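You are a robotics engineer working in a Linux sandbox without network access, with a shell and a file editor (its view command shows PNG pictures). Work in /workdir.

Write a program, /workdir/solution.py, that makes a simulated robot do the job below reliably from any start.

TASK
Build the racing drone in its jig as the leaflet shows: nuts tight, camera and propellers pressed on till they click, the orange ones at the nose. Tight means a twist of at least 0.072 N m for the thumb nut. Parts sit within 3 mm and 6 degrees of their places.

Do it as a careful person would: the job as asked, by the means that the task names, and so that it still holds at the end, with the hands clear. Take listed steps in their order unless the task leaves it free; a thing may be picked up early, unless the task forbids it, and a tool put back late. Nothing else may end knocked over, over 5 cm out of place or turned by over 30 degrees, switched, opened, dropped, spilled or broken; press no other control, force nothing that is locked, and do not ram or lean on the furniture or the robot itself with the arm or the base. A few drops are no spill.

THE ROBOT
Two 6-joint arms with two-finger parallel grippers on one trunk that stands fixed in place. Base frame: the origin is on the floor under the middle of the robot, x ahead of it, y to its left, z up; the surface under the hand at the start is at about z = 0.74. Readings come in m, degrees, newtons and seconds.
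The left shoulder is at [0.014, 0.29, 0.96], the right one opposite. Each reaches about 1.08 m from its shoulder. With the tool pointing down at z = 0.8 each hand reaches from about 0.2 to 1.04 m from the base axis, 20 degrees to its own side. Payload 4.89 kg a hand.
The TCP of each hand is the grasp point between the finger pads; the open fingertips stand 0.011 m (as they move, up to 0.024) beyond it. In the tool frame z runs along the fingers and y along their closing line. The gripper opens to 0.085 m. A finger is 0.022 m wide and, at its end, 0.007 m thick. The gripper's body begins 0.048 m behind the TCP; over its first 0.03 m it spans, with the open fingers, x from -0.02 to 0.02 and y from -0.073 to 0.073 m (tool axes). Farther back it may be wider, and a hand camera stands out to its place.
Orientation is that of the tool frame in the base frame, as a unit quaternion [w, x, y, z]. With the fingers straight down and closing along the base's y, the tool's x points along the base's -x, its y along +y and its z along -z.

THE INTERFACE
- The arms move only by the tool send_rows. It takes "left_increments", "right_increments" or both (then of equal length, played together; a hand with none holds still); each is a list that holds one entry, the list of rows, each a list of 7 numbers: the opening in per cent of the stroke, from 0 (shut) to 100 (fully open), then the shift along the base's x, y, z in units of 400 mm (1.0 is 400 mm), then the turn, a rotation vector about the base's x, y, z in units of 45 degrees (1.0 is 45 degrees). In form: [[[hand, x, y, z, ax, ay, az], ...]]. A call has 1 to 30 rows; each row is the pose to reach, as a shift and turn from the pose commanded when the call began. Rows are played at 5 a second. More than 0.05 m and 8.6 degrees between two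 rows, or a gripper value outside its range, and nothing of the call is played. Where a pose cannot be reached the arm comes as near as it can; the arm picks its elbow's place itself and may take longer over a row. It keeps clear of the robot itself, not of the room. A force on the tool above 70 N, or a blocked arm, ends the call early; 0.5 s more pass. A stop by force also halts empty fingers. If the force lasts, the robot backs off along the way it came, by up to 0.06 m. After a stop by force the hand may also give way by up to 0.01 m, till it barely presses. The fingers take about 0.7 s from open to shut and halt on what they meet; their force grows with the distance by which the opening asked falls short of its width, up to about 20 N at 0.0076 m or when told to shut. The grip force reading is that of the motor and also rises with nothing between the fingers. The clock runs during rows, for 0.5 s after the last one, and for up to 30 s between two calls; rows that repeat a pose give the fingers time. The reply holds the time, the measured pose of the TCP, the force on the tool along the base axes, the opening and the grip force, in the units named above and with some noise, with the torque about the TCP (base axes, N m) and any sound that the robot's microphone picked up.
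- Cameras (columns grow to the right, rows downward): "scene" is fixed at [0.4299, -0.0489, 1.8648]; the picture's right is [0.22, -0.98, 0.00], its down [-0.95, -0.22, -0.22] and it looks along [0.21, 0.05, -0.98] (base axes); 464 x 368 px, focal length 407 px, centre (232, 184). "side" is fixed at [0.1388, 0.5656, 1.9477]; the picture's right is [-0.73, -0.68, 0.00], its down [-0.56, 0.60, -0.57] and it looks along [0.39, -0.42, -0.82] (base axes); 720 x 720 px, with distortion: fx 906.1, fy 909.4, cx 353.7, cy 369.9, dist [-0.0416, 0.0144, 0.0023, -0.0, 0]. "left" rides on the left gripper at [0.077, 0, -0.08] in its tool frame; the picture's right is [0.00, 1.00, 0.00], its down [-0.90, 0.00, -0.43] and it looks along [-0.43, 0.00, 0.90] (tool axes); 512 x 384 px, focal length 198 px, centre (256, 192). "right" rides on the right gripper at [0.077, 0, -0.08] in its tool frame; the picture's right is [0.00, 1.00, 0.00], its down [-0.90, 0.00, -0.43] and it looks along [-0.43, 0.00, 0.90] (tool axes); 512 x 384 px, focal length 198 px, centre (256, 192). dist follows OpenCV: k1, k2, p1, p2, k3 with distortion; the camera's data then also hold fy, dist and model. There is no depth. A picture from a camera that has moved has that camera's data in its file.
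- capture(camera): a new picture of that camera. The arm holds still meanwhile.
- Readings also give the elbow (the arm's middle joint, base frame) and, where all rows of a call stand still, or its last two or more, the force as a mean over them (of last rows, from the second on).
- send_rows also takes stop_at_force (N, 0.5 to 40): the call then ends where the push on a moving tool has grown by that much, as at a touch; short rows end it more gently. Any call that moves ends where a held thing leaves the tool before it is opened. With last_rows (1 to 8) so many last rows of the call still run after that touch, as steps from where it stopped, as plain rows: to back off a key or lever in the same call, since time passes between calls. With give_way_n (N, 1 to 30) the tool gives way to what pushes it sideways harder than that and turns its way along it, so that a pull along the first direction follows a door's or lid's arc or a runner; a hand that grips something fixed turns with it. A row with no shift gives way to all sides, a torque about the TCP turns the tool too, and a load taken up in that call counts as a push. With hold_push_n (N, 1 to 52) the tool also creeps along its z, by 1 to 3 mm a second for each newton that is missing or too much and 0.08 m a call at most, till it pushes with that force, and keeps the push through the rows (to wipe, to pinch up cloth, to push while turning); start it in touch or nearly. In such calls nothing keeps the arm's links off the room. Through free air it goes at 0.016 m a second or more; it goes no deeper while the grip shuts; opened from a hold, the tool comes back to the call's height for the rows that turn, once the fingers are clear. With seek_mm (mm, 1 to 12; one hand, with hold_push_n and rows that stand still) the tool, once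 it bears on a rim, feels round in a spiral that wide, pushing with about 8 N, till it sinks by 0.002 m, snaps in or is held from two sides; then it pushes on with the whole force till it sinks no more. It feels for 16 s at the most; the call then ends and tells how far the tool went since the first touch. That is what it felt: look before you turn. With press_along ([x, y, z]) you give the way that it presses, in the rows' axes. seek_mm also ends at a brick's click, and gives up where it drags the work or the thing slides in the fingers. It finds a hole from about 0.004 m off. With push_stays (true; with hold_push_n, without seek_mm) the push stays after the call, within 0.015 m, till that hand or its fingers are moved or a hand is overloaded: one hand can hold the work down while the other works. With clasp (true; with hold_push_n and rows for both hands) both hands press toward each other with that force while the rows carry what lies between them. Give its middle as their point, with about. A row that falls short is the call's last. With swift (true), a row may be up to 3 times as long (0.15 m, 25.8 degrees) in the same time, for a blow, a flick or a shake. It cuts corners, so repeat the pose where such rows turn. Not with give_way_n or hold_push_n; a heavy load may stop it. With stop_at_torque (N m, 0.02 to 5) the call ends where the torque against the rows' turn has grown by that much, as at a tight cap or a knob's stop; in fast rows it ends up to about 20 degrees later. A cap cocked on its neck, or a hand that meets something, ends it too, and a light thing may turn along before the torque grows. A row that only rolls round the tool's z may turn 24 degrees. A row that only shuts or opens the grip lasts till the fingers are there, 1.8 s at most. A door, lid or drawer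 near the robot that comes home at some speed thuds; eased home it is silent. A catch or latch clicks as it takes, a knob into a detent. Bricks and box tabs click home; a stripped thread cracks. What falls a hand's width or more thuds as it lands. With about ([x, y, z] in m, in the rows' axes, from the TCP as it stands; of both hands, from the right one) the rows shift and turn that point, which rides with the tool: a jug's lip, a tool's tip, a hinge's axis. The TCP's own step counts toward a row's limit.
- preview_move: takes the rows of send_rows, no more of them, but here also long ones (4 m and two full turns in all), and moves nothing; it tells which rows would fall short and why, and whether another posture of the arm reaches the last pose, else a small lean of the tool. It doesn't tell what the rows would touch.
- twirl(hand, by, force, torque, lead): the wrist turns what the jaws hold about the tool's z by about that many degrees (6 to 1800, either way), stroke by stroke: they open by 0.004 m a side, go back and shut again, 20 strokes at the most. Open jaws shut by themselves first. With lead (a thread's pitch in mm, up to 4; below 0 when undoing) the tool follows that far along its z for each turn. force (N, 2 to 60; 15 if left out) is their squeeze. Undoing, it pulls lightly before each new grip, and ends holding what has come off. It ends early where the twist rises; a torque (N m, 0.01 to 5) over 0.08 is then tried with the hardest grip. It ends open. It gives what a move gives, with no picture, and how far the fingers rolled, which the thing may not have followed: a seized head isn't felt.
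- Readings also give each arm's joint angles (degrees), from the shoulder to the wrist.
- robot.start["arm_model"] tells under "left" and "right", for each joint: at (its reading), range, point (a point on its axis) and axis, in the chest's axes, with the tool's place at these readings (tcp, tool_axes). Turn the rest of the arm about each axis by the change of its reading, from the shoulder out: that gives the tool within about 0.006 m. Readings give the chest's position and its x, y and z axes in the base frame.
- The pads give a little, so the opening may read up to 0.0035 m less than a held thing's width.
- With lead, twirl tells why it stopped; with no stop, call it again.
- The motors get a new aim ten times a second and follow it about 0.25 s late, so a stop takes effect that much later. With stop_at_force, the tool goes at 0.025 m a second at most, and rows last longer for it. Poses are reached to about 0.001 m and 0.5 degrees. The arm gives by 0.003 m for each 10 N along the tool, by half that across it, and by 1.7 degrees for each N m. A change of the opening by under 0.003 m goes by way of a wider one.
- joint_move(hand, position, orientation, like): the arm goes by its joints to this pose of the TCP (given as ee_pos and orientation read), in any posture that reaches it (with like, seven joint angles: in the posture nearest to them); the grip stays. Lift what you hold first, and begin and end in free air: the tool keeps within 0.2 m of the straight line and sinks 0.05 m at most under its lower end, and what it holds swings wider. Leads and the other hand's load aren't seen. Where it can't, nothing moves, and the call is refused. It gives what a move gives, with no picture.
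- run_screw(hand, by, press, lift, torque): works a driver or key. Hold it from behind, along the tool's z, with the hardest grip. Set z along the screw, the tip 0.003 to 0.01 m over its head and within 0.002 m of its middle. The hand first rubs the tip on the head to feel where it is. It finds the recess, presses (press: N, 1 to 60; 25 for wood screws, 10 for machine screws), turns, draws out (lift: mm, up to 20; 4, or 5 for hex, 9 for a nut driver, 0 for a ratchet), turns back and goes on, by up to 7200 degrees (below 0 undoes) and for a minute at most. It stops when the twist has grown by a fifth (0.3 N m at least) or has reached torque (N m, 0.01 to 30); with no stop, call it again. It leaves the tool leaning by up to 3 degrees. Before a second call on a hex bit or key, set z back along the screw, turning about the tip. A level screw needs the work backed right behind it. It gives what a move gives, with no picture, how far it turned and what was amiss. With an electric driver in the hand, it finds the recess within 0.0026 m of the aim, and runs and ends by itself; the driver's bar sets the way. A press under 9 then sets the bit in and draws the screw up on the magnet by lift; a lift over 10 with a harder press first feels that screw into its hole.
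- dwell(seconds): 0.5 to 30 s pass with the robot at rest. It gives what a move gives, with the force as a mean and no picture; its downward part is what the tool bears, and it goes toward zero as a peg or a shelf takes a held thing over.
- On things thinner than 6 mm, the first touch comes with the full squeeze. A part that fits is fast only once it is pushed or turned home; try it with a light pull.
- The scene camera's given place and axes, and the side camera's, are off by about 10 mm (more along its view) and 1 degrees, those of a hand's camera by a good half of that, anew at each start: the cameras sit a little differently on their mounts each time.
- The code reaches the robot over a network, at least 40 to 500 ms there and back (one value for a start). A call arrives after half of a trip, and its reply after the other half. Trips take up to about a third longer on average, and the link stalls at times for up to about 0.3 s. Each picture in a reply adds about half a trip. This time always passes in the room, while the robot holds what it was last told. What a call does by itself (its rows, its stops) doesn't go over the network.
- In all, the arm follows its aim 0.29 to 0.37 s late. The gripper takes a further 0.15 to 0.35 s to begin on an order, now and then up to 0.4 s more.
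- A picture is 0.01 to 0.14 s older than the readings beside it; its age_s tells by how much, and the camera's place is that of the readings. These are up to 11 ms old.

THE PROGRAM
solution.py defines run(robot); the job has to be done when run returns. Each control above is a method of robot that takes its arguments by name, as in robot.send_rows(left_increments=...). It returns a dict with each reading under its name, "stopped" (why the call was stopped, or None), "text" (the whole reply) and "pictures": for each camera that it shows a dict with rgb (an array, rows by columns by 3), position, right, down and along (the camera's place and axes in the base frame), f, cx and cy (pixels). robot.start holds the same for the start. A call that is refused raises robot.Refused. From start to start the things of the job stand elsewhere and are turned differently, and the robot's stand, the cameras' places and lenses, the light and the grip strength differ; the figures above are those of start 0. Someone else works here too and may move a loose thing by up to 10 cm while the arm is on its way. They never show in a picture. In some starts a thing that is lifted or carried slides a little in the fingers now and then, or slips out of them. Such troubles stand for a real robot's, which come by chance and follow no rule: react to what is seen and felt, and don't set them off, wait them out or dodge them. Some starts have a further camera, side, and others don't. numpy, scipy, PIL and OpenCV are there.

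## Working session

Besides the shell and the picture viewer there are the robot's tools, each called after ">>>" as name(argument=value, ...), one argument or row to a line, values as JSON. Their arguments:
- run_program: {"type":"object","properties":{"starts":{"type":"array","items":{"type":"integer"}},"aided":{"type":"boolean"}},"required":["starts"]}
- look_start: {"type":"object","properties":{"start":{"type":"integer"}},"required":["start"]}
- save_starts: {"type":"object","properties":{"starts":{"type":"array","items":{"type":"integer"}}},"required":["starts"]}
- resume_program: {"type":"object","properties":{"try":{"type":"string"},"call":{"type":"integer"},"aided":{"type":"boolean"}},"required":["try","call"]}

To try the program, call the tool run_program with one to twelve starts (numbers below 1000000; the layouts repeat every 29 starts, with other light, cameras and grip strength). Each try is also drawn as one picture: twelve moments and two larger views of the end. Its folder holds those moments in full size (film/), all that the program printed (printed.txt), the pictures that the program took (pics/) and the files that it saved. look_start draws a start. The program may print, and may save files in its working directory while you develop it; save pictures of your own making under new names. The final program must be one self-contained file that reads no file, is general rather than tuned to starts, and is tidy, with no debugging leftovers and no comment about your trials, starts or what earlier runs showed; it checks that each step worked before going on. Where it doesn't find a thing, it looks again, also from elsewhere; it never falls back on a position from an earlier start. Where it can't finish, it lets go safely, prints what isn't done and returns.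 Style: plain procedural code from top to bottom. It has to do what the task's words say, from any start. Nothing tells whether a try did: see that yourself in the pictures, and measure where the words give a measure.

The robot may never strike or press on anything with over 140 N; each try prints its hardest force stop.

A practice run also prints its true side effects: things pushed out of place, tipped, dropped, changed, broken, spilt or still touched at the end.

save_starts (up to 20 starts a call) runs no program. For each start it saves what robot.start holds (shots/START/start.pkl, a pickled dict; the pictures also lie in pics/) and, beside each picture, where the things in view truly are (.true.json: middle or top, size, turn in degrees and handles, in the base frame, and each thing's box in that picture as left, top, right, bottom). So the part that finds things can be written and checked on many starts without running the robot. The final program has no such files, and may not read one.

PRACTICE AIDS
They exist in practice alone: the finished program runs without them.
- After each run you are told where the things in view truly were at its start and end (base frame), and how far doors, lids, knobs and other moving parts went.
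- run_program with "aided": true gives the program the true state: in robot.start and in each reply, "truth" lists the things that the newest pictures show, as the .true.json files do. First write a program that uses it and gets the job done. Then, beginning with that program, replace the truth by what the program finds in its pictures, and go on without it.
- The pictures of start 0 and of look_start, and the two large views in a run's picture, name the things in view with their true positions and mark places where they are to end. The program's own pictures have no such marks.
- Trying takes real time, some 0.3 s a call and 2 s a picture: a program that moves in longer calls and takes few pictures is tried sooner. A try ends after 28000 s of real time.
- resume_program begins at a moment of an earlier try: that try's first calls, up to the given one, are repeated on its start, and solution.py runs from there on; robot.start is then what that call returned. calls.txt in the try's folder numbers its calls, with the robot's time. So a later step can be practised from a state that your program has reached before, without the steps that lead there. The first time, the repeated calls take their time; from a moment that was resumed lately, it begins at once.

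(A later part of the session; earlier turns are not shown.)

>>> run_program(
  starts=[2,5,6,7,8,11,12,13,15,16,17,3],
)

```text
start 2: the program ran to its end; ended at 393 s after 200 calls; force stops 0; side effects: none; picture: runs/013_start2/film.png
truly, at the start (base frame, m): motor arm middle [0.589, 0.17, 0.757], turned -76.0 degrees; motor arm middle [0.448, 0.253, 0.757], turned 36.0 degrees; motor arm middle [0.474, 0.122, 0.757], turned 90.0 degrees; motor arm middle [0.698, 0.207, 0.757], turned 178.0 degrees; speed controller middle [0.427, -0.047, 0.744], turned 110.0 degrees; flight controller middle [0.715, 0.27, 0.744], turned 58.0 degrees; standoff middle [0.415, -0.296, 0.755], turned 154.0 degrees; standoff middle [0.466, -0.286, 0.755], turned 125.0 degrees; standoff middle [0.747, -0.485, 0.755], turned -37.0 degrees; standoff middle [0.797, -0.281, 0.755], turned 155.0 degrees; top plate middle [0.47, -0.525, 0.745], turned -96.0 degrees; push-on propeller middle [0.521, -0.357, 0.748], turned -14.0 degrees; push-on propeller middle [0.629, -0.336, 0.748], turned -86.0 degrees; push-on propeller middle [0.561, -0.201, 0.748], turned -2.0 degrees; push-on propeller middle [0.695, -0.286, 0.748], turned -97.0 degrees; thumb nut middle [0.696, -0.409, 0.745], turned 56.0 degrees
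truly, at the end (base frame, m): motor arm middle [0.563, -0.134, 0.782], turned -135.0 degrees; motor arm middle [0.671, -0.134, 0.782], turned -45.0 degrees; motor arm middle [0.671, -0.025, 0.782], turned 45.0 degrees; motor arm middle [0.563, -0.025, 0.782], turned 135.0 degrees; speed controller middle [0.627, -0.079, 0.775], turned -89.0 degrees; flight controller middle [0.617, -0.08, 0.784], turned -90.0 degrees; standoff middle [0.415, -0.296, 0.755], turned 154.0 degrees; standoff middle [0.466, -0.286, 0.755], turned 125.0 degrees; standoff middle [0.747, -0.485, 0.755], turned -37.0 degrees; standoff middle [0.797, -0.281, 0.755], turned 155.0 degrees; top plate middle [0.47, -0.525, 0.745], turned -96.0 degrees; push-on propeller middle [0.521, -0.357, 0.748], turned -14.0 degrees; push-on propeller middle [0.629, -0.336, 0.748], turned -86.0 degrees; push-on propeller middle [0.561, -0.201, 0.748], turned -2.0 degrees; push-on propeller middle [0.695, -0.286, 0.748], turned -97.0 degrees; thumb nut middle [0.696, -0.409, 0.745], turned 56.0 degrees
MB 190 real 464 cpu 24 built 6 loose ones []

start 5: the program ran to its end; ended at 1242 s after 519 calls; force stops 0; side effects: none; picture: runs/013_start5/film.png
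truly, at the start (base frame, m): motor arm middle [0.442, 0.158, 0.757], turned -52.0 degrees; motor arm middle [0.512, 0.368, 0.757], turned -174.0 degrees; motor arm middle [0.592, 0.169, 0.757], turned 97.0 degrees; motor arm middle [0.679, 0.221, 0.757], turned 122.0 degrees; speed controller middle [0.737, 0.349, 0.744], turned 48.0 degrees; flight controller middle [0.408, 0.314, 0.744], turned -94.0 degrees; standoff middle [0.798, 0.096, 0.755], turned -140.0 degrees; standoff middle [0.66, -0.474, 0.755], turned -53.0 degrees; standoff middle [0.747, -0.486, 0.755], turned -21.0 degrees; standoff middle [0.882, -0.374, 0.755], turned 83.0 degrees; top plate middle [0.411, -0.388, 0.745], turned 69.0 degrees; push-on propeller middle [0.468, -0.234, 0.748], turned -31.0 degrees; push-on propeller middle [0.649, -0.278, 0.748], turned -98.0 degrees; push-on propeller middle [0.583, -0.274, 0.748], turned -74.0 degrees; push-on propeller middle [0.709, -0.28, 0.748], turned -97.0 degrees; thumb nut middle [0.725, -0.382, 0.745], turned 117.0 degrees
truly, at the end (base frame, m): motor arm middle [0.671, -0.085, 0.782], turned -46.0 degrees; motor arm middle [0.563, 0.025, 0.782], turned 135.0 degrees; motor arm middle [0.671, 0.024, 0.782], turned 46.0 degrees; motor arm middle [0.56, -0.083, 0.782], turned -137.0 degrees; speed controller middle [0.627, -0.03, 0.776], turned -90.0 degrees; flight controller middle [0.617, -0.03, 0.785], turned -90.0 degrees; standoff middle [0.651, 0.003, 0.786], turned -141.0 degrees; standoff middle [0.582, -0.064, 0.786], turned -57.0 degrees; standoff middle [0.651, -0.065, 0.786], turned -18.0 degrees; standoff middle [0.583, 0.004, 0.786], turned 84.0 degrees; top plate middle [0.616, -0.03, 0.806], turned 90.0 degrees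; push-on propeller middle [0.529, 0.059, 0.799], turned -45.0 degrees; push-on propeller middle [0.704, 0.058, 0.799], turned -135.0 degrees; push-on propeller middle [0.525, -0.116, 0.799], turned -135.0 degrees; push-on propeller middle [0.704, -0.12, 0.799], turned -45.0 degrees; thumb nut middle [0.583, 0.004, 0.809], turned 92.0 degrees
MB 193 real 2239 cpu 46 built 20 loose ones []

start 6: the program ran to its end; ended at 1413 s after 723 calls; force stops 0; side effects: none; picture: runs/013_start6/film.png
truly, at the start (base frame, m): motor arm middle [0.401, 0.125, 0.757], turned 137.0 degrees; motor arm middle [0.584, 0.246, 0.757], turned -96.0 degrees; motor arm middle [0.679, 0.342, 0.757], turned 92.0 degrees; motor arm middle [0.77, 0.266, 0.757], turned 72.0 degrees; speed controller middle [0.569, 0.417, 0.744], turned 154.0 degrees; flight controller middle [0.518, 0.237, 0.744], turned -153.0 degrees; standoff middle [0.767, -0.081, 0.755], turned 105.0 degrees; standoff middle [0.517, -0.051, 0.763], turned 161.0 degrees; standoff middle [0.5, -0.171, 0.755], turned 99.0 degrees; standoff middle [0.699, -0.482, 0.755], turned -162.0 degrees; top plate middle [0.547, -0.361, 0.745], turned -115.0 degrees; push-on propeller middle [0.557, -0.186, 0.748], turned -94.0 degrees; push-on propeller middle [0.641, -0.175, 0.748], turned -85.0 degrees; push-on propeller middle [0.598, -0.198, 0.748], turned -89.0 degrees; push-on propeller middle [0.688, -0.207, 0.748], turned -83.0 degrees; thumb nut middle [0.749, -0.334, 0.745], turned -71.0 degrees
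truly, at the end (base frame, m): motor arm middle [0.561, -0.032, 0.782], turned -138.0 degrees; motor arm middle [0.672, -0.034, 0.782], turned -44.0 degrees; motor arm middle [0.563, 0.076, 0.782], turned 135.0 degrees; motor arm middle [0.672, 0.074, 0.782], turned 44.0 degrees; speed controller middle [0.627, 0.02, 0.776], turned -91.0 degrees; flight controller middle [0.617, 0.021, 0.785], turned -91.0 degrees; standoff middle [0.582, -0.013, 0.786], turned 110.0 degrees; standoff middle [0.651, 0.054, 0.786], turned 156.0 degrees; standoff middle [0.583, 0.055, 0.786], turned 114.0 degrees; standoff middle [0.651, -0.014, 0.786], turned -172.0 degrees; top plate middle [0.617, 0.02, 0.806], turned -91.0 degrees; push-on propeller middle [0.525, -0.064, 0.799], turned -135.0 degrees; push-on propeller middle [0.707, 0.107, 0.799], turned -136.0 degrees; push-on propeller middle [0.53, 0.11, 0.799], turned -45.0 degrees; push-on propeller middle [0.706, -0.067, 0.799], turned -44.0 degrees; thumb nut middle [0.583, 0.055, 0.809], turned -78.0 degrees
MB 190 real 2431 cpu 64 built 20 loose ones []

start 7: the program ran to its end; ended at 1145 s after 558 calls; force stops 0; side effects: none; picture: runs/013_start7/film.png
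truly, at the start (base frame, m): motor arm middle [0.586, 0.278, 0.757], turned -108.0 degrees; motor arm middle [0.692, 0.259, 0.757], turned 101.0 degrees; motor arm middle [0.761, 0.313, 0.757], turned 89.0 degrees; motor arm middle [0.76, 0.155, 0.757], turned 7.0 degrees; speed controller middle [0.429, 0.073, 0.744], turned -31.0 degrees; flight controller middle [0.478, 0.307, 0.744], turned 9.0 degrees; standoff middle [0.76, 0.08, 0.763], turned -120.0 degrees; standoff middle [0.648, -0.389, 0.755], turned -49.0 degrees; standoff middle [0.651, -0.065, 0.763], turned 139.0 degrees; standoff middle [0.942, -0.257, 0.755], turned -82.0 degrees; top plate middle [0.508, -0.311, 0.745], turned -110.0 degrees; push-on propeller middle [0.504, -0.1, 0.748], turned 67.0 degrees; push-on propeller middle [0.588, -0.173, 0.748], turned -74.0 degrees; push-on propeller middle [0.688, -0.179, 0.748], turned -84.0 degrees; push-on propeller middle [0.744, -0.176, 0.748], turned -84.0 degrees; thumb nut middle [0.756, -0.337, 0.745], turned -83.0 degrees
truly, at the end (base frame, m): motor arm middle [0.611, -0.033, 0.782], turned -136.0 degrees; motor arm middle [0.722, 0.074, 0.782], turned 44.0 degrees; motor arm middle [0.613, 0.075, 0.782], turned 135.0 degrees; motor arm middle [0.721, -0.035, 0.782], turned -46.0 degrees; speed controller middle [0.677, 0.021, 0.776], turned -91.0 degrees; flight controller middle [0.667, 0.02, 0.785], turned -91.0 degrees; standoff middle [0.701, -0.014, 0.786], turned -130.0 degrees; standoff middle [0.701, 0.054, 0.786], turned -55.0 degrees; standoff middle [0.634, 0.055, 0.786], turned 143.0 degrees; standoff middle [0.632, -0.013, 0.786], turned -104.0 degrees; top plate middle [0.667, 0.021, 0.806], turned -91.0 degrees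; push-on propeller middle [0.577, -0.066, 0.799], turned 45.0 degrees; push-on propeller middle [0.754, -0.069, 0.799], turned -45.0 degrees; push-on propeller middle [0.579, 0.109, 0.799], turned -45.0 degrees; push-on propeller middle [0.756, 0.107, 0.799], turned -135.0 degrees; thumb nut middle [0.634, 0.055, 0.809], turned -89.0 degrees
MB 192 real 2024 cpu 58 built 20 loose ones []

start 8: the program ran to its end; ended at 1082 s after 540 calls; force stops 0; side effects: none; picture: runs/013_start8/film.png
truly, at the start (base frame, m): motor arm middle [0.63, 0.223, 0.757], turned 122.0 degrees; motor arm middle [0.531, 0.337, 0.757], turned 173.0 degrees; motor arm middle [0.797, 0.352, 0.757], turned -133.0 degrees; motor arm middle [0.712, 0.215, 0.757], turned 88.0 degrees; speed controller middle [0.399, 0.228, 0.744], turned 107.0 degrees; flight controller middle [0.522, 0.099, 0.744], turned 142.0 degrees; standoff middle [0.445, -0.083, 0.755], turned -58.0 degrees; standoff middle [0.757, -0.503, 0.755], turned 121.0 degrees; standoff middle [0.688, -0.167, 0.763], turned -144.0 degrees; standoff middle [0.62, -0.392, 0.755], turned 124.0 degrees; top plate middle [0.493, -0.487, 0.745], turned 113.0 degrees; push-on propeller middle [0.396, -0.165, 0.748], turned -54.0 degrees; push-on propeller middle [0.631, -0.268, 0.748], turned -90.0 degrees; push-on propeller middle [0.568, -0.273, 0.748], turned -113.0 degrees; push-on propeller middle [0.695, -0.309, 0.748], turned -97.0 degrees; thumb nut middle [0.662, -0.429, 0.745], turned -61.0 degrees
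truly, at the end (base frame, m): motor arm middle [0.564, -0.024, 0.782], turned 134.0 degrees; motor arm middle [0.671, -0.135, 0.782], turned -45.0 degrees; motor arm middle [0.562, -0.134, 0.782], turned -135.0 degrees; motor arm middle [0.671, -0.024, 0.782], turned 47.0 degrees; speed controller middle [0.627, -0.079, 0.776], turned -91.0 degrees; flight controller middle [0.617, -0.079, 0.785], turned -91.0 degrees; standoff middle [0.651, -0.046, 0.786], turned -62.0 degrees; standoff middle [0.651, -0.114, 0.786], turned 112.0 degrees; standoff middle [0.583, -0.045, 0.786], turned -145.0 degrees; standoff middle [0.582, -0.113, 0.786], turned 110.0 degrees; top plate middle [0.617, -0.08, 0.806], turned 89.0 degrees; push-on propeller middle [0.53, 0.011, 0.799], turned -45.0 degrees; push-on propeller middle [0.704, 0.011, 0.799], turned -135.0 degrees; push-on propeller middle [0.528, -0.168, 0.799], turned -135.0 degrees; push-on propeller middle [0.705, -0.169, 0.799], turned -45.0 degrees; thumb nut middle [0.652, -0.046, 0.809], turned -77.0 degrees
MB 190 real 2026 cpu 48 built 20 loose ones []

start 11: the program ran to its end; ended at 523 s after 303 calls; force stops 0; side effects: none; picture: runs/013_start11/film.png
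truly, at the start (base frame, m): motor arm middle [0.603, 0.285, 0.757], turned 93.0 degrees; motor arm middle [0.499, 0.277, 0.757], turned -23.0 degrees; motor arm middle [0.735, 0.437, 0.757], turned -171.0 degrees; motor arm middle [0.767, 0.274, 0.757], turned 99.0 degrees; speed controller middle [0.679, 0.239, 0.744], turned -57.0 degrees; flight controller middle [0.852, 0.346, 0.744], turned -80.0 degrees; standoff middle [0.862, -0.286, 0.755], turned 180.0 degrees; standoff middle [0.719, -0.049, 0.763], turned 39.0 degrees; standoff middle [0.62, -0.055, 0.763], turned -16.0 degrees; standoff middle [0.822, 0.002, 0.755], turned -79.0 degrees; top plate middle [0.521, -0.377, 0.745], turned -14.0 degrees; push-on propeller middle [0.479, -0.124, 0.748], turned 64.0 degrees; push-on propeller middle [0.685, -0.226, 0.748], turned -90.0 degrees; push-on propeller middle [0.619, -0.2, 0.748], turned 56.0 degrees; push-on propeller middle [0.747, -0.22, 0.748], turned 85.0 degrees; thumb nut middle [0.632, -0.335, 0.745], turned 168.0 degrees
truly, at the end (base frame, m): motor arm middle [0.612, -0.034, 0.782], turned -134.0 degrees; motor arm middle [0.613, 0.075, 0.782], turned 135.0 degrees; motor arm middle [0.721, -0.035, 0.782], turned -45.0 degrees; motor arm middle [0.721, 0.075, 0.782], turned 46.0 degrees; speed controller middle [0.677, 0.02, 0.775], turned -91.0 degrees; flight controller middle [0.667, 0.02, 0.784], turned -91.0 degrees; standoff middle [0.632, -0.013, 0.786], turned 180.0 degrees; standoff middle [0.702, 0.053, 0.786], turned 36.0 degrees; standoff middle [0.632, -0.066, 0.754], turned 51.0 degrees; standoff middle [0.633, 0.055, 0.786], turned -83.0 degrees; top plate middle [0.521, -0.377, 0.745], turned -14.0 degrees; push-on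 propeller middle [0.479, -0.124, 0.748], turned 64.0 degrees; push-on propeller middle [0.685, -0.226, 0.748], turned -90.0 degrees; push-on propeller middle [0.619, -0.2, 0.748], turned 56.0 degrees; push-on propeller middle [0.747, -0.22, 0.748], turned 85.0 degrees; thumb nut middle [0.632, -0.335, 0.745], turned 168.0 degrees
MB 191 real 708 cpu 35 built 10 loose ones []

start 12: the program ran to its end; ended at 1309 s after 565 calls; force stops 0; side effects: none; picture: runs/013_start12/film.png
truly, at the start (base frame, m): motor arm middle [0.394, 0.282, 0.757], turned -137.0 degrees; motor arm middle [0.562, 0.172, 0.757], turned -69.0 degrees; motor arm middle [0.866, 0.289, 0.757], turned 92.0 degrees; motor arm middle [0.38, 0.062, 0.757], turned 84.0 degrees; speed controller middle [0.699, 0.184, 0.744], turned -133.0 degrees; flight controller middle [0.67, 0.315, 0.744], turned 39.0 degrees; standoff middle [0.699, -0.01, 0.763], turned 84.0 degrees; standoff middle [0.592, 0.042, 0.763], turned -92.0 degrees; standoff middle [0.862, -0.471, 0.755], turned 112.0 degrees; standoff middle [0.604, -0.148, 0.755], turned 3.0 degrees; top plate middle [0.479, -0.181, 0.745], turned -4.0 degrees; push-on propeller middle [0.339, -0.213, 0.748], turned -138.0 degrees; push-on propeller middle [0.647, -0.246, 0.748], turned -82.0 degrees; push-on propeller middle [0.601, -0.25, 0.748], turned -92.0 degrees; push-on propeller middle [0.703, -0.238, 0.748], turned -102.0 degrees; thumb nut middle [0.598, -0.364, 0.745], turned 20.0 degrees
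truly, at the end (base frame, m): motor arm middle [0.564, -0.086, 0.782], turned -133.0 degrees; motor arm middle [0.673, -0.083, 0.782], turned -42.0 degrees; motor arm middle [0.562, 0.024, 0.782], turned 137.0 degrees; motor arm middle [0.671, 0.024, 0.782], turned 44.0 degrees; speed controller middle [0.627, -0.03, 0.776], turned -90.0 degrees; flight controller middle [0.617, -0.03, 0.785], turned -90.0 degrees; standoff middle [0.651, 0.004, 0.786], turned 83.0 degrees; standoff middle [0.583, -0.065, 0.786], turned -84.0 degrees; standoff middle [0.651, -0.064, 0.786], turned 119.0 degrees; standoff middle [0.583, 0.004, 0.786], turned 11.0 degrees; top plate middle [0.617, -0.03, 0.806], turned -90.0 degrees; push-on propeller middle [0.531, -0.121, 0.799], turned -135.0 degrees; push-on propeller middle [0.706, 0.057, 0.799], turned -135.0 degrees; push-on propeller middle [0.527, 0.057, 0.799], turned -45.0 degrees; push-on propeller middle [0.708, -0.115, 0.799], turned -45.0 degrees; thumb nut middle [0.651, 0.004, 0.809], turned 2.0 degrees
MB 191 real 2407 cpu 50 built 20 loose ones []

start 13: the program ran to its end; ended at 1365 s after 611 calls; force stops 0; side effects: none; picture: runs/013_start13/film.png
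truly, at the start (base frame, m): motor arm middle [0.679, 0.206, 0.757], turned -106.0 degrees; motor arm middle [0.437, 0.273, 0.757], turned -10.0 degrees; motor arm middle [0.677, 0.37, 0.757], turned -1.0 degrees; motor arm middle [0.826, 0.157, 0.757], turned 99.0 degrees; speed controller middle [0.49, 0.092, 0.744], turned -52.0 degrees; flight controller middle [0.874, 0.267, 0.744], turned 149.0 degrees; standoff middle [0.571, -0.017, 0.755], turned -68.0 degrees; standoff middle [0.632, -0.006, 0.763], turned -166.0 degrees; standoff middle [0.557, -0.116, 0.755], turned 76.0 degrees; standoff middle [0.592, -0.483, 0.765], turned -117.0 degrees; top plate middle [0.58, -0.488, 0.745], turned 34.0 degrees; push-on propeller middle [0.626, -0.239, 0.748], turned -77.0 degrees; push-on propeller middle [0.741, -0.241, 0.748], turned -98.0 degrees; push-on propeller middle [0.692, -0.269, 0.748], turned -89.0 degrees; push-on propeller middle [0.802, -0.273, 0.748], turned -77.0 degrees; thumb nut middle [0.799, -0.376, 0.745], turned -110.0 degrees
truly, at the end (base frame, m): motor arm middle [0.661, -0.084, 0.782], turned -136.0 degrees; motor arm middle [0.771, -0.085, 0.782], turned -44.0 degrees; motor arm middle [0.662, 0.023, 0.782], turned 136.0 degrees; motor arm middle [0.77, 0.025, 0.782], turned 46.0 degrees; speed controller middle [0.726, -0.03, 0.776], turned -91.0 degrees; flight controller middle [0.717, -0.03, 0.785], turned -91.0 degrees; standoff middle [0.75, 0.004, 0.786], turned -65.0 degrees; standoff middle [0.682, -0.064, 0.786], turned -167.0 degrees; standoff middle [0.682, 0.003, 0.786], turned 81.0 degrees; standoff middle [0.75, -0.064, 0.786], turned -115.0 degrees; top plate middle [0.716, -0.03, 0.806], turned 90.0 degrees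; push-on propeller middle [0.627, 0.056, 0.799], turned -45.0 degrees; push-on propeller middle [0.803, 0.059, 0.799], turned -134.0 degrees; push-on propeller middle [0.627, -0.117, 0.799], turned -135.0 degrees; push-on propeller middle [0.806, -0.118, 0.799], turned -45.0 degrees; thumb nut middle [0.683, 0.004, 0.809], turned -127.0 degrees
MB 192 real 2557 cpu 53 built 20 loose ones []

start 15: the program ran to its end; ended at 655 s after 333 calls; force stops 0; side effects: none; picture: runs/013_start15/film.png
truly, at the start (base frame, m): motor arm middle [0.553, 0.21, 0.757], turned -49.0 degrees; motor arm middle [0.434, 0.375, 0.757], turned -38.0 degrees; motor arm middle [0.825, 0.048, 0.757], turned -73.0 degrees; motor arm middle [0.774, 0.245, 0.757], turned 84.0 degrees; speed controller middle [0.688, 0.322, 0.744], turned 0.0 degrees; flight controller middle [0.558, 0.328, 0.744], turned -131.0 degrees; standoff middle [0.738, -0.064, 0.763], turned 172.0 degrees; standoff middle [0.623, -0.356, 0.758], turned 75.0 degrees; standoff middle [0.751, -0.311, 0.755], turned -126.0 degrees; standoff middle [0.781, -0.206, 0.755], turned -32.0 degrees; top plate middle [0.659, -0.34, 0.745], turned -84.0 degrees; push-on propeller middle [0.522, -0.327, 0.748], turned 79.0 degrees; push-on propeller middle [0.684, -0.193, 0.748], turned -90.0 degrees; push-on propeller middle [0.544, -0.099, 0.748], turned -63.0 degrees; push-on propeller middle [0.739, -0.174, 0.748], turned -88.0 degrees; thumb nut middle [0.738, -0.298, 0.745], turned -86.0 degrees
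truly, at the end (base frame, m): motor arm middle [0.612, 0.074, 0.782], turned 135.0 degrees; motor arm middle [0.722, -0.035, 0.782], turned -45.0 degrees; motor arm middle [0.613, -0.034, 0.782], turned -136.0 degrees; motor arm middle [0.722, 0.073, 0.782], turned 44.0 degrees; speed controller middle [0.688, 0.322, 0.744], turned 0.0 degrees; flight controller middle [0.558, 0.328, 0.744], turned -131.0 degrees; standoff middle [0.523, -0.002, 0.755], turned 171.0 degrees; standoff middle [0.623, -0.356, 0.758], turned 75.0 degrees; standoff middle [0.751, -0.311, 0.755], turned -126.0 degrees; standoff middle [0.781, -0.206, 0.755], turned -32.0 degrees; top plate middle [0.659, -0.34, 0.745], turned -84.0 degrees; push-on propeller middle [0.522, -0.327, 0.748], turned 79.0 degrees; push-on propeller middle [0.684, -0.193, 0.748], turned -90.0 degrees; push-on propeller middle [0.544, -0.099, 0.748], turned -63.0 degrees; push-on propeller middle [0.739, -0.174, 0.748], turned -88.0 degrees; thumb nut middle [0.738, -0.298, 0.745], turned -86.0 degrees
MB 190 real 715 cpu 69 built 3 loose ones []

start 16: the program ran to its end; ended at 1251 s after 579 calls; force stops 0; side effects: none; picture: runs/013_start16/film.png
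truly, at the start (base frame, m): motor arm middle [0.614, 0.287, 0.757], turned 63.0 degrees; motor arm middle [0.79, 0.224, 0.757], turned 132.0 degrees; motor arm middle [0.485, 0.314, 0.757], turned -57.0 degrees; motor arm middle [0.91, 0.352, 0.757], turned -94.0 degrees; speed controller middle [0.706, 0.403, 0.744], turned 132.0 degrees; flight controller middle [0.608, 0.181, 0.744], turned 78.0 degrees; standoff middle [0.66, 0.16, 0.755], turned -29.0 degrees; standoff middle [0.47, -0.162, 0.755], turned -3.0 degrees; standoff middle [0.722, -0.365, 0.755], turned -54.0 degrees; standoff middle [0.507, 0.029, 0.755], turned 117.0 degrees; top plate middle [0.456, -0.249, 0.745], turned -16.0 degrees; push-on propeller middle [0.49, -0.069, 0.748], turned 72.0 degrees; push-on propeller middle [0.699, -0.213, 0.748], turned -94.0 degrees; push-on propeller middle [0.644, -0.17, 0.748], turned -103.0 degrees; push-on propeller middle [0.764, -0.229, 0.748], turned -89.0 degrees; thumb nut middle [0.797, -0.32, 0.745], turned -30.0 degrees
truly, at the end (base frame, m): motor arm middle [0.611, 0.073, 0.782], turned 136.0 degrees; motor arm middle [0.72, 0.075, 0.782], turned 47.0 degrees; motor arm middle [0.722, -0.034, 0.782], turned -43.0 degrees; motor arm middle [0.611, -0.034, 0.782], turned -138.0 degrees; speed controller middle [0.677, 0.02, 0.776], turned -90.0 degrees; flight controller middle [0.667, 0.02, 0.785], turned -90.0 degrees; standoff middle [0.633, 0.054, 0.786], turned -29.0 degrees; standoff middle [0.632, -0.014, 0.786], turned 0.0 degrees; standoff middle [0.701, -0.014, 0.786], turned -54.0 degrees; standoff middle [0.7, 0.054, 0.786], turned 117.0 degrees; top plate middle [0.667, 0.02, 0.806], turned -90.0 degrees; push-on propeller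 middle [0.576, -0.066, 0.799], turned 45.0 degrees; push-on propeller middle [0.752, 0.11, 0.799], turned -136.0 degrees; push-on propeller middle [0.577, 0.106, 0.799], turned -46.0 degrees; push-on propeller middle [0.757, -0.066, 0.799], turned -45.0 degrees; thumb nut middle [0.701, 0.054, 0.809], turned -44.0 degrees
MB 192 real 2436 cpu 48 built 20 loose ones []

start 17: the program ran to its end; ended at 381 s after 198 calls; force stops 0; side effects: none; picture: runs/013_start17/film.png
truly, at the start (base frame, m): motor arm middle [0.72, 0.275, 0.757], turned -171.0 degrees; motor arm middle [0.495, 0.111, 0.757], turned -101.0 degrees; motor arm middle [0.752, 0.362, 0.757], turned 166.0 degrees; motor arm middle [0.435, 0.255, 0.757], turned 112.0 degrees; speed controller middle [0.582, 0.355, 0.744], turned -75.0 degrees; flight controller middle [0.611, 0.162, 0.744], turned 115.0 degrees; standoff middle [0.844, -0.25, 0.755], turned -160.0 degrees; standoff middle [0.74, 0.153, 0.755], turned -84.0 degrees; standoff middle [0.917, -0.265, 0.755], turned -50.0 degrees; standoff middle [0.579, -0.37, 0.755], turned -86.0 degrees; top plate middle [0.488, -0.386, 0.745], turned -157.0 degrees; push-on propeller middle [0.426, -0.16, 0.748], turned -79.0 degrees; push-on propeller middle [0.645, -0.217, 0.748], turned -100.0 degrees; push-on propeller middle [0.555, -0.227, 0.748], turned -63.0 degrees; push-on propeller middle [0.71, -0.22, 0.748], turned -85.0 degrees; thumb nut middle [0.677, -0.312, 0.745], turned -63.0 degrees
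truly, at the end (base frame, m): motor arm middle [0.672, -0.034, 0.782], turned -45.0 degrees; motor arm middle [0.562, 0.075, 0.782], turned 135.0 degrees; motor arm middle [0.562, -0.035, 0.782], turned -135.0 degrees; motor arm middle [0.672, 0.074, 0.782], turned 45.0 degrees; speed controller middle [0.628, 0.02, 0.775], turned -90.0 degrees; flight controller middle [0.617, 0.021, 0.784], turned -89.0 degrees; standoff middle [0.844, -0.25, 0.755], turned -160.0 degrees; standoff middle [0.74, 0.153, 0.755], turned -84.0 degrees; standoff middle [0.917, -0.265, 0.755], turned -50.0 degrees; standoff middle [0.579, -0.37, 0.755], turned -86.0 degrees; top plate middle [0.488, -0.386, 0.745], turned -157.0 degrees; push-on propeller middle [0.426, -0.16, 0.748], turned -79.0 degrees; push-on propeller middle [0.645, -0.217, 0.748], turned -100.0 degrees; push-on propeller middle [0.555, -0.227, 0.748], turned -63.0 degrees; push-on propeller middle [0.71, -0.22, 0.748], turned -85.0 degrees; thumb nut middle [0.677, -0.312, 0.745], turned -63.0 degrees
MB 192 real 463 cpu 28 built 6 loose ones []

start 3: the program ran to its end; ended at 1148 s after 598 calls; force stops 0; side effects: none; picture: runs/013_start3/film.png
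truly, at the start (base frame, m): motor arm middle [0.516, 0.255, 0.757], turned 157.0 degrees; motor arm middle [0.954, 0.408, 0.757], turned -95.0 degrees; motor arm middle [0.817, 0.463, 0.757], turned -146.0 degrees; motor arm middle [0.782, 0.26, 0.757], turned -67.0 degrees; speed controller middle [0.511, 0.132, 0.744], turned -16.0 degrees; flight controller middle [0.592, 0.386, 0.744], turned -90.0 degrees; standoff middle [0.673, -0.431, 0.755], turned -105.0 degrees; standoff middle [0.649, -0.35, 0.765], turned 12.0 degrees; standoff middle [0.653, -0.104, 0.746], turned -174.0 degrees; standoff middle [0.6, -0.244, 0.755], turned -18.0 degrees; top plate middle [0.637, -0.334, 0.745], turned -90.0 degrees; push-on propeller middle [0.533, -0.194, 0.748], turned 79.0 degrees; push-on propeller middle [0.694, -0.193, 0.748], turned -102.0 degrees; push-on propeller middle [0.637, -0.197, 0.748], turned -87.0 degrees; push-on propeller middle [0.747, -0.247, 0.748], turned -84.0 degrees; thumb nut middle [0.862, -0.232, 0.745], turned -23.0 degrees
truly, at the end (base frame, m): motor arm middle [0.722, 0.075, 0.782], turned 45.0 degrees; motor arm middle [0.613, 0.075, 0.782], turned 135.0 degrees; motor arm middle [0.612, -0.033, 0.782], turned -136.0 degrees; motor arm middle [0.722, -0.034, 0.782], turned -45.0 degrees; speed controller middle [0.677, 0.02, 0.776], turned -91.0 degrees; flight controller middle [0.667, 0.021, 0.785], turned -91.0 degrees; standoff middle [0.633, -0.013, 0.786], turned -110.0 degrees; standoff middle [0.633, 0.055, 0.786], turned 22.0 degrees; standoff middle [0.701, -0.014, 0.786], turned -158.0 degrees; standoff middle [0.701, 0.054, 0.786], turned -21.0 degrees; top plate middle [0.667, 0.021, 0.806], turned -90.0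 degrees; push-on propeller middle [0.577, -0.066, 0.799], turned 45.0 degrees; push-on propeller middle [0.755, 0.109, 0.799], turned -135.0 degrees; push-on propeller middle [0.579, 0.109, 0.799], turned -45.0 degrees; push-on propeller middle [0.756, -0.068, 0.799], turned -45.0 degrees; thumb nut middle [0.633, -0.014, 0.809], turned -31.0 degrees
MB 190 real 2206 cpu 46 built 20 loose ones []
```

```bash
cd /workdir; for s in 2 17; do echo "=== $s"; tail -25 runs/013_start$s/out.txt | cut -c1-220; done
```

```text
=== 2
  seated [-0.85  0.45  0.    0.26] 0.61 0.42
CHECKPOINT 154 built 5 cpu 20
MOVE flight controller left final 18 [715.39 270.37 740.   147.95] tool [-32.05  -0.    -0.  ] -> [616.86 -79.78 779.5    0.01] [-179.99   -0.      0.  ]
  examine flight controller [0.57 0.35 0.31 0.35] [715.26 269.96 740.   147.41] 0.59 moved [-0.13 -0.4   0.  ] raw 0.0
  examine flight controller [0.71 0.32 0.44 0.6  0.64 0.44 0.29] [715.02 270.2  740.   147.19] 0.65 moved [-0.25  0.24  0.  ] raw -0.1
  #166 t=327.1 r=2 shut: err [ 0.38 -0.3   0.41] F [ 0.4  0.2 -0.6] T [0.02, -0.01, 0.04] gap 38.0
  load [ 0.09 -0.08 -0.09] [-0.01  0.53 -0.01] 0.84 gap 0.0
  #173 t=340.2 r=2 settled: err [ 0.03 -0.32 -0.2 ] F [ 0.6 -0.5  0.4] T [0.02, 0.01, -0.01] gap 38.0
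  #174 t=344.5 r=7 touch 0.4 side [0.13 0.08]: err [0. 0. 0.] F [ 0.1  0.2 -0.1] T [0.01, 0.06, 0.03] gap 38.0 stopped in row 17 (left hand): FORCE
  seated [-0.46  0.28  0.   -0.38] 0.97 -0.01
CHECKPOINT 178 built 6 cpu 21
MOVE camera left final 12 [902.64 255.29 740.   -99.96] tool [-99.96  -0.     0.  ] -> [566.06 -79.78 764.8    0.01] [ 0.01  0.   -0.  ]
  examine camera [0.83 0.46 0.56 0.57] [902.1  255.98 740.   -99.57] 0.84 moved [-0.54  0.71  0.  ] raw 0.0
  examine camera [0.83 0.49 0.62 0.78 0.67 0.4  0.17] [902.02 256.34 740.   -99.77] 0.84 moved [-0.08  0.35  0.  ] raw 0.2
  #186 t=364.4 r=1 shut: err [ 0.08  0.26 -0.09] F [ 0.  -0.8  0. ] T [-0.02, 0.02, 0.01] gap 18.4
  load [-0.5  -0.   -0.48] [-0.03  0.11  0.03] 0.47 gap 0.0
  #191 t=373.9 r=2 settled: err [ 0.01  0.08 -0.5 ] F [-0.6  0.3  0.1] T [0.01, -0.02, -0.01] gap 18.4
  #192 t=377.5 r=10 touch 1.5 side [0.01 0.28]: err [0. 0. 0.] F [-0.8  0.  -0.5] T [-0.03, 0.02, 0.01] gap 18.4 stopped in row 14 (left hand): FORCE
  #194 t=380.2 r=10 press 10: err [0. 0. 0.] F [-3.7  0.8  1.9] T [0.04, -0.08, 0.04] gap 18.4 heard: snap stopped in row 7 (left hand): FORCE
  seated [ 0.86 -0.23  0.    0.16] 0.25 0.47
  NOT SEATED
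  hunt camera [566.  -79.7] True
NO MOVE [array([ 574.44,  -81.58,  740.  , -177.43])]
Not done: camera
built 6 loose ones []
=== 17
  #152 t=295.4 r=6 touch 0.8 side [0.62 0.11]: err [0. 0. 0.] F [0.3 0.  0. ] T [0.05, -0.01, 0.02] gap 42.0 stopped in row 18 (left hand): FORCE
  seated [ 1.35 -0.14  0.    0.63] 0.74 0.51
CHECKPOINT 156 built 5 cpu 24
MOVE flight controller left final 18 [ 611.44  161.48  740.   -155.48] tool [-65.48  -0.    -0.  ] -> [616.88  20.09 779.5    0.2 ] [90.2  0.   0. ]
  examine flight controller [0.57 0.36 0.32 0.36] [ 611.18  162.1   740.   -154.92] 0.58 moved [-0.26  0.62  0.  ] raw 0.0
  examine flight controller [0.38 0.12 0.17 0.28 0.38 0.36 0.31] [ 611.21  161.87  740.   -154.88] 0.46 moved [ 0.03 -0.23  0.  ] raw 0.4
  #164 t=315.5 r=2 shut: err [-0.81 -0.27  0.31] F [ 0.   0.1 -0.9] T [0.01, 0.01, 0.0] gap 38.1
  load [-0.1  -0.1   0.03] [ 0.09  0.54 -0.17] 0.82 gap 0.0
  #171 t=328.5 r=2 settled: err [ 0.12  0.21 -0.5 ] F [ 0.7 -0.2 -0.3] T [0.01, 0.01, 0.03] gap 38.1
  #172 t=332.3 r=6 touch 0.5 side [ 0.22 -0.09]: err [0. 0. 0.] F [-0.1  0.   0.7] T [0.04, -0.02, 0.03] gap 38.1 stopped in row 15 (left hand): FORCE
  seated [0.19 0.65 0.   0.57] 0.98 0.01
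CHECKPOINT 176 built 6 cpu 25
MOVE camera left final 15 [688.21 467.63 740.   168.86] tool [168.86   0.     0.  ] -> [566.08  19.91 764.8    0.2 ] [ 0.2  0.  -0. ]
  examine camera [0.8  0.52 0.51 0.4 ] [688.57 467.92 740.   166.65] 0.74 moved [0.27 0.29 0.  ] raw 0.0
  examine camera [0.73 0.24 0.43 0.63 0.66 0.48 0.28] [688.78 467.73 740.   167.1 ] 0.75 moved [ 0.23 -0.2   0.  ] raw 0.9
  #183 t=350.4 r=2 shut: err [-0.28 -0.13 -0.29] F [ 0.4 -0.2 -1. ] T [0.01, -0.01, 0.0] gap 19.4
  load [-0.36  0.   -0.36] [ 0.02  0.15 -0.02] 0.32 gap 0.0
  #190 t=364.0 r=2 settled: err [ 0.38  0.09 -0.2 ] F [-0.5  0.5  0.3] T [0.0, -0.01, 0.0] gap 19.4
  #191 t=367.6 r=12 touch 0.3 side [-0.22  0.29]: err [0. 0. 0.] F [ 0.7 -0.3 -0.8] T [0.0, 0.04, -0.04] gap 19.4 heard: snap stopped in row 14 (left hand): FORCE
  seated [0.72 1.01 0.   0.68] 0.25 0.41
  NOT SEATED
  hunt camera [566.5  21. ] True
NO MOVE [array([571.11,  19.01, 740.  ,  -2.4 ])]
Not done: camera
built 6 loose ones []
```

```bash
cd /workdir; for s in 11 15; do echo "=== $s"; tail -50 runs/013_start$s/out.txt | cut -c1-200; done
```

```text
=== 11
MOVE flight controller left final 11 [851.69 345.9  740.     9.97] tool [ 9.97  0.   -0.  ] -> [666.79  20.09 779.5   -0.09] [-0.09 -0.   -0.  ]
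  examine flight controller [0.66 0.41 0.43 0.46] [851.41 346.03 740.     9.84] 0.64 moved [-0.28  0.13  0.  ] raw 0.0
  examine flight controller [0.66 0.16 0.34 0.5  0.61 0.49 0.32] [851.52 345.96 740.     9.97] 0.65 moved [ 0.11 -0.08  0.  ] raw 0.3
  #192 t=341.7 r=2 shut: err [ 0.28  0.24 -0.69] F [ 0.  -0.1  0.6] T [-0.03, 0.0, 0.02] gap 38.0
  load [-0.29  0.01  0.24] [-0.02 -0.67 -0.01] 0.76 gap 0.0
  #201 t=355.0 r=2 settled: err [-0.21  0.11  0.6 ] F [-0.5 -0.4  0. ] T [-0.01, 0.01, 0.02] gap 38.0
  #202 t=358.8 r=9 touch 0.6 side [0.19 0.01]: err [0. 0. 0.] F [ 0.4 -0.4  1. ] T [0.03, 0.03, -0.03] gap 38.0 stopped in row 15 (left hand): FORCE
  seated [ 0.07  0.38  0.   -0.03] 1.0 -0.01
CHECKPOINT 206 built 6 cpu 26
MOVE camera left final 11 [794.79 160.2  740.   126.35] tool [-53.65  -0.    -0.  ] -> [615.99  20.17 764.8   -0.09] [179.91   0.     0.  ]
  examine camera [0.89 0.66 0.5  0.53] [794.77 160.15 740.   125.07] 0.87 moved [-0.12 -0.14  0.  ] raw 0.0
  examine camera [0.83 0.29 0.43 0.69 0.85 0.74 0.53] [794.26 160.16 740.   126.7 ] 0.86 moved [-0.39  0.11  0.  ] raw 0.3
  #213 t=373.9 r=2 shut: err [ 0.34 -0.26  0.01] F [-0.4  0.4  0.8] T [0.01, 0.0, 0.01] gap 18.6
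  load [ 0.53 -0.12 -0.58] [ 0.04  0.89 -0.05] 0.88 gap 0.0
  #223 t=389.5 r=1 settled: err [-0.68  0.53 -0.3 ] F [-0.9  0.5 -0.1] T [-0.02, 0.03, -0.02] gap 18.6
  #224 t=393.1 r=9 touch 0.5 side [-0.48  0.33]: err [0. 0. 0.] F [0.9 0.9 0.1] T [-0.11, 0.04, 0.02] gap 18.6 heard: snap stopped in row 15 (left hand): FORCE
  seated [-1.07  0.59  0.    0.56] 0.39 0.65
CHECKPOINT 228 built 7 cpu 27
MOVE standoff left final 9 [524.   2. 740.   0.] tool [180.   0.   0.] -> [700.85  54.03 770.2   -0.09] [179.91   0.     0.  ]
  examine standoff [0.89 0.89 0.89 0.89] [521.68   2.22 739.8    0.  ] 0.89 moved [-2.32  0.22 -0.2 ] raw 0.2
  examine standoff [ 0.88 -0.02  0.18  0.58  0.79  0.5   0.09] [522.14   2.94 739.8    0.  ] 0.92 moved [0.46 0.71 0.  ] raw -0.7
  #240 t=416.4 r=1 shut: err [-0.14 -0.54 -0.1 ] F [-0.7  0.5  0.6] T [-0.01, 0.02, 0.0] gap 11.7
  load [-0.01 -0.41  0.26] [0.15 0.43 0.  ] 0.86 gap 0.0
  #247 t=425.4 r=1 settled: err [-0.11 -0.03 -0.3 ] F [-0.3 -0.7  0. ] T [0.0, -0.02, 0.01] gap 11.7
  #249 t=431.9 r=6 touch 0.3 side [-1.01 -0.13]: err [0. 0. 0.] F [ 0.1 -0.3  0.2] T [0.0, -0.03, 0.01] gap 11.7 stopped in row 3 (left hand): FORCE
  seated [0.24 0.02 0.   0.17] 0.47 0.39
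CHECKPOINT 253 built 8 cpu 30
MOVE standoff left final 10 [821.8    2.55 739.8    5.  ] tool [-175.   -0.    0.] -> [632.85  54.14 770.2   -0.09] [179.91   0.     0.  ]
  examine standoff [0.91 0.91 0.91 0.91] [820.88   1.79 739.8    5.  ] 0.91 moved [-0.92 -0.75  0.  ] raw 0.0
  examine standoff [ 0.87  0.11  0.31  0.53  0.8   0.51 -0.02] [821.06   2.32 739.8    5.  ] 0.92 moved [0.17 0.52 0.  ] raw -1.1
  #260 t=446.4 r=1 shut: err [0.44 0.38 0.  ] F [-0.1  0.3 -0.3] T [-0.02, -0.02, 0.02] gap 12.0
  load [-0.16 -0.06  0.27] [ 0.03 -0.25  0.01] 1.0 gap 0.0
  #268 t=457.1 r=2 settled: err [ 0.18  0.56 -0.1 ] F [-0.9 -0.4 -1.4] T [0.0, 0.01, 0.02] gap 12.0
  #270 t=463.4 r=5 touch 0.7 side [-0.32  0.76]: err [0. 0. 0.] F [-0.3 -0.4  0.7] T [-0.02, 0.0, 0.03] gap 12.0 stopped in row 3 (left hand): FORCE
  seated [ 0.1   0.77  0.   -0.18] 0.71 0.53
CHECKPOINT 274 built 9 cpu 32
MOVE standoff right final 11 [ 862.17 -285.82  739.8     0.  ] tool [ 0.  0. -0.] -> [632.74 -13.86 770.2   -0.09] [-0.09 -0.   -0.  ]
  examine standoff [0.92 0.92 0.92 0.92] [ 862.45 -285.67  739.8     0.  ] 0.92 moved [0.28 0.15 0.  ] raw 0.0
  examine standoff [ 0.91  0.06  0.52  0.89  0.64  0.15 -0.15] [ 862.53 -285.51  739.8     0.  ] 0.95 moved [0.08 0.16 0.  ] raw -0.6
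  #285 t=489.2 r=2 shut: err [-0.63  0.51  0.2 ] F [0.7 0.3 0.7] T [-0.03, 0.02, 0.04] gap 12.1
  load [ 0.03 -0.09  0.06] [ 0.02 -0.14  0.  ] 0.92 gap 0.0
  #294 t=502.2 r=2 settled: err [-0.81  0.56 -0.3 ] F [0.9 0.6 0.5] T [0.01, 0.03, 0.02] gap 12.1
  #296 t=508.6 r=7 touch 0.5 side [-0.81  0.86]: err [0. 0. 0.] F [-0.5  0.4  0.4] T [-0.04, 0.01, 0.01] gap 12.1 stopped in row 3 (right hand): FORCE
  seated [ 0.11  0.    0.   -0.01] 0.61 0.47
CHECKPOINT 300 built 10 cpu 33
MOVE standoff right aside 50 [ 640.08 -110.28  745.82  -69.98] tool [110.02  32.89  11.98] -> [524. -18. 740. -60.] [120.   -47.63 -27.5 ]
  examine standoff [-0.81 -1.   -0.81 -1.  ] [ 643.55 -129.37  745.82  -74.77] -0.5 moved [  2.29 -19.46   0.  ] raw 0.0
NO MOVE [array([645.34, -82.25, 745.82, 141.02]), array([635.79, -65.07, 745.82, 142.38])]
Not done: standoff
built 10 loose ones []
=== 15
  hunt arm [872. 422.] True
  hunt arm [1052.  642.] False
  hunt arm [872. 202.] True
  hunt arm [692. 422.] True
  hunt arm [692. 202.] True
  hunt arm [872. -18.] True
  hunt arm [512. 422.] True
MOVE arm left aside 18 [1054.05  373.95  740.    112.07] tool [  7.07   1.48 -11.91] -> [506.57  75.19 740.   120.  ] [ 15.     3.11 -11.59]
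  hunt arm [1023.88  444.53] True
  hunt arm [1052.  422.] True
  hunt arm [872. 422.] True
  hunt arm [1052.  642.] False
  hunt arm [872. 202.] True
  hunt arm [692. 422.] True
  hunt arm [692. 202.] True
  hunt arm [872. -18.] True
  hunt arm [512. 422.] True
MOVE arm left aside 18 [1058.98  375.78  740.    111.92] tool [  6.92   1.45 -11.91] -> [506.57  75.19 740.   120.  ] [ 15.     3.11 -11.59]
  hunt arm [1028.98  446.43] True
  hunt arm [1052.  422.] True
  hunt arm [872. 422.] True
  hunt arm [1052.  642.] False
  hunt arm [872. 202.] True
  hunt arm [692. 422.] True
  hunt arm [692. 202.] True
  hunt arm [872. -18.] True
  hunt arm [512. 422.] True
MOVE arm left aside 18 [1049.55  465.04  740.   -111.31] tool [ -6.31  -1.32 -11.93] -> [ 506.57  208.81  740.   -120.  ] [-15.    -3.11 -11.59]
  hunt arm [1020.27  394.07] True
  hunt arm [1052.  422.] True
  hunt arm [872. 422.] True
  hunt arm [872. 202.] True
  hunt arm [1052.  642.] False
  hunt arm [692. 422.] True
  hunt arm [692. 202.] True
  hunt arm [872. -18.] True
  hunt arm [512. 422.] True
MOVE arm left aside 18 [1056.78  375.27  740.    112.23] tool [  7.23   1.51 -11.9 ] -> [506.57  75.19 740.   120.  ] [ 15.     3.11 -11.59]
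  hunt arm [1026.44  445.77] True
  hunt arm [1052.  422.] True
  hunt arm [872. 422.] True
  hunt arm [1052.  642.] False
  hunt arm [872. 202.] True
  hunt arm [692. 422.] True
  hunt arm [692. 202.] True
  hunt arm [872. -18.] True
  hunt arm [512. 422.] True
MOVE arm left aside 18 [1053.34  462.6   740.   -111.12] tool [ -6.12  -1.28 -11.93] -> [ 506.57  208.81  740.   -120.  ] [-15.    -3.11 -11.59]
Not done: arm
built 3 loose ones []
```

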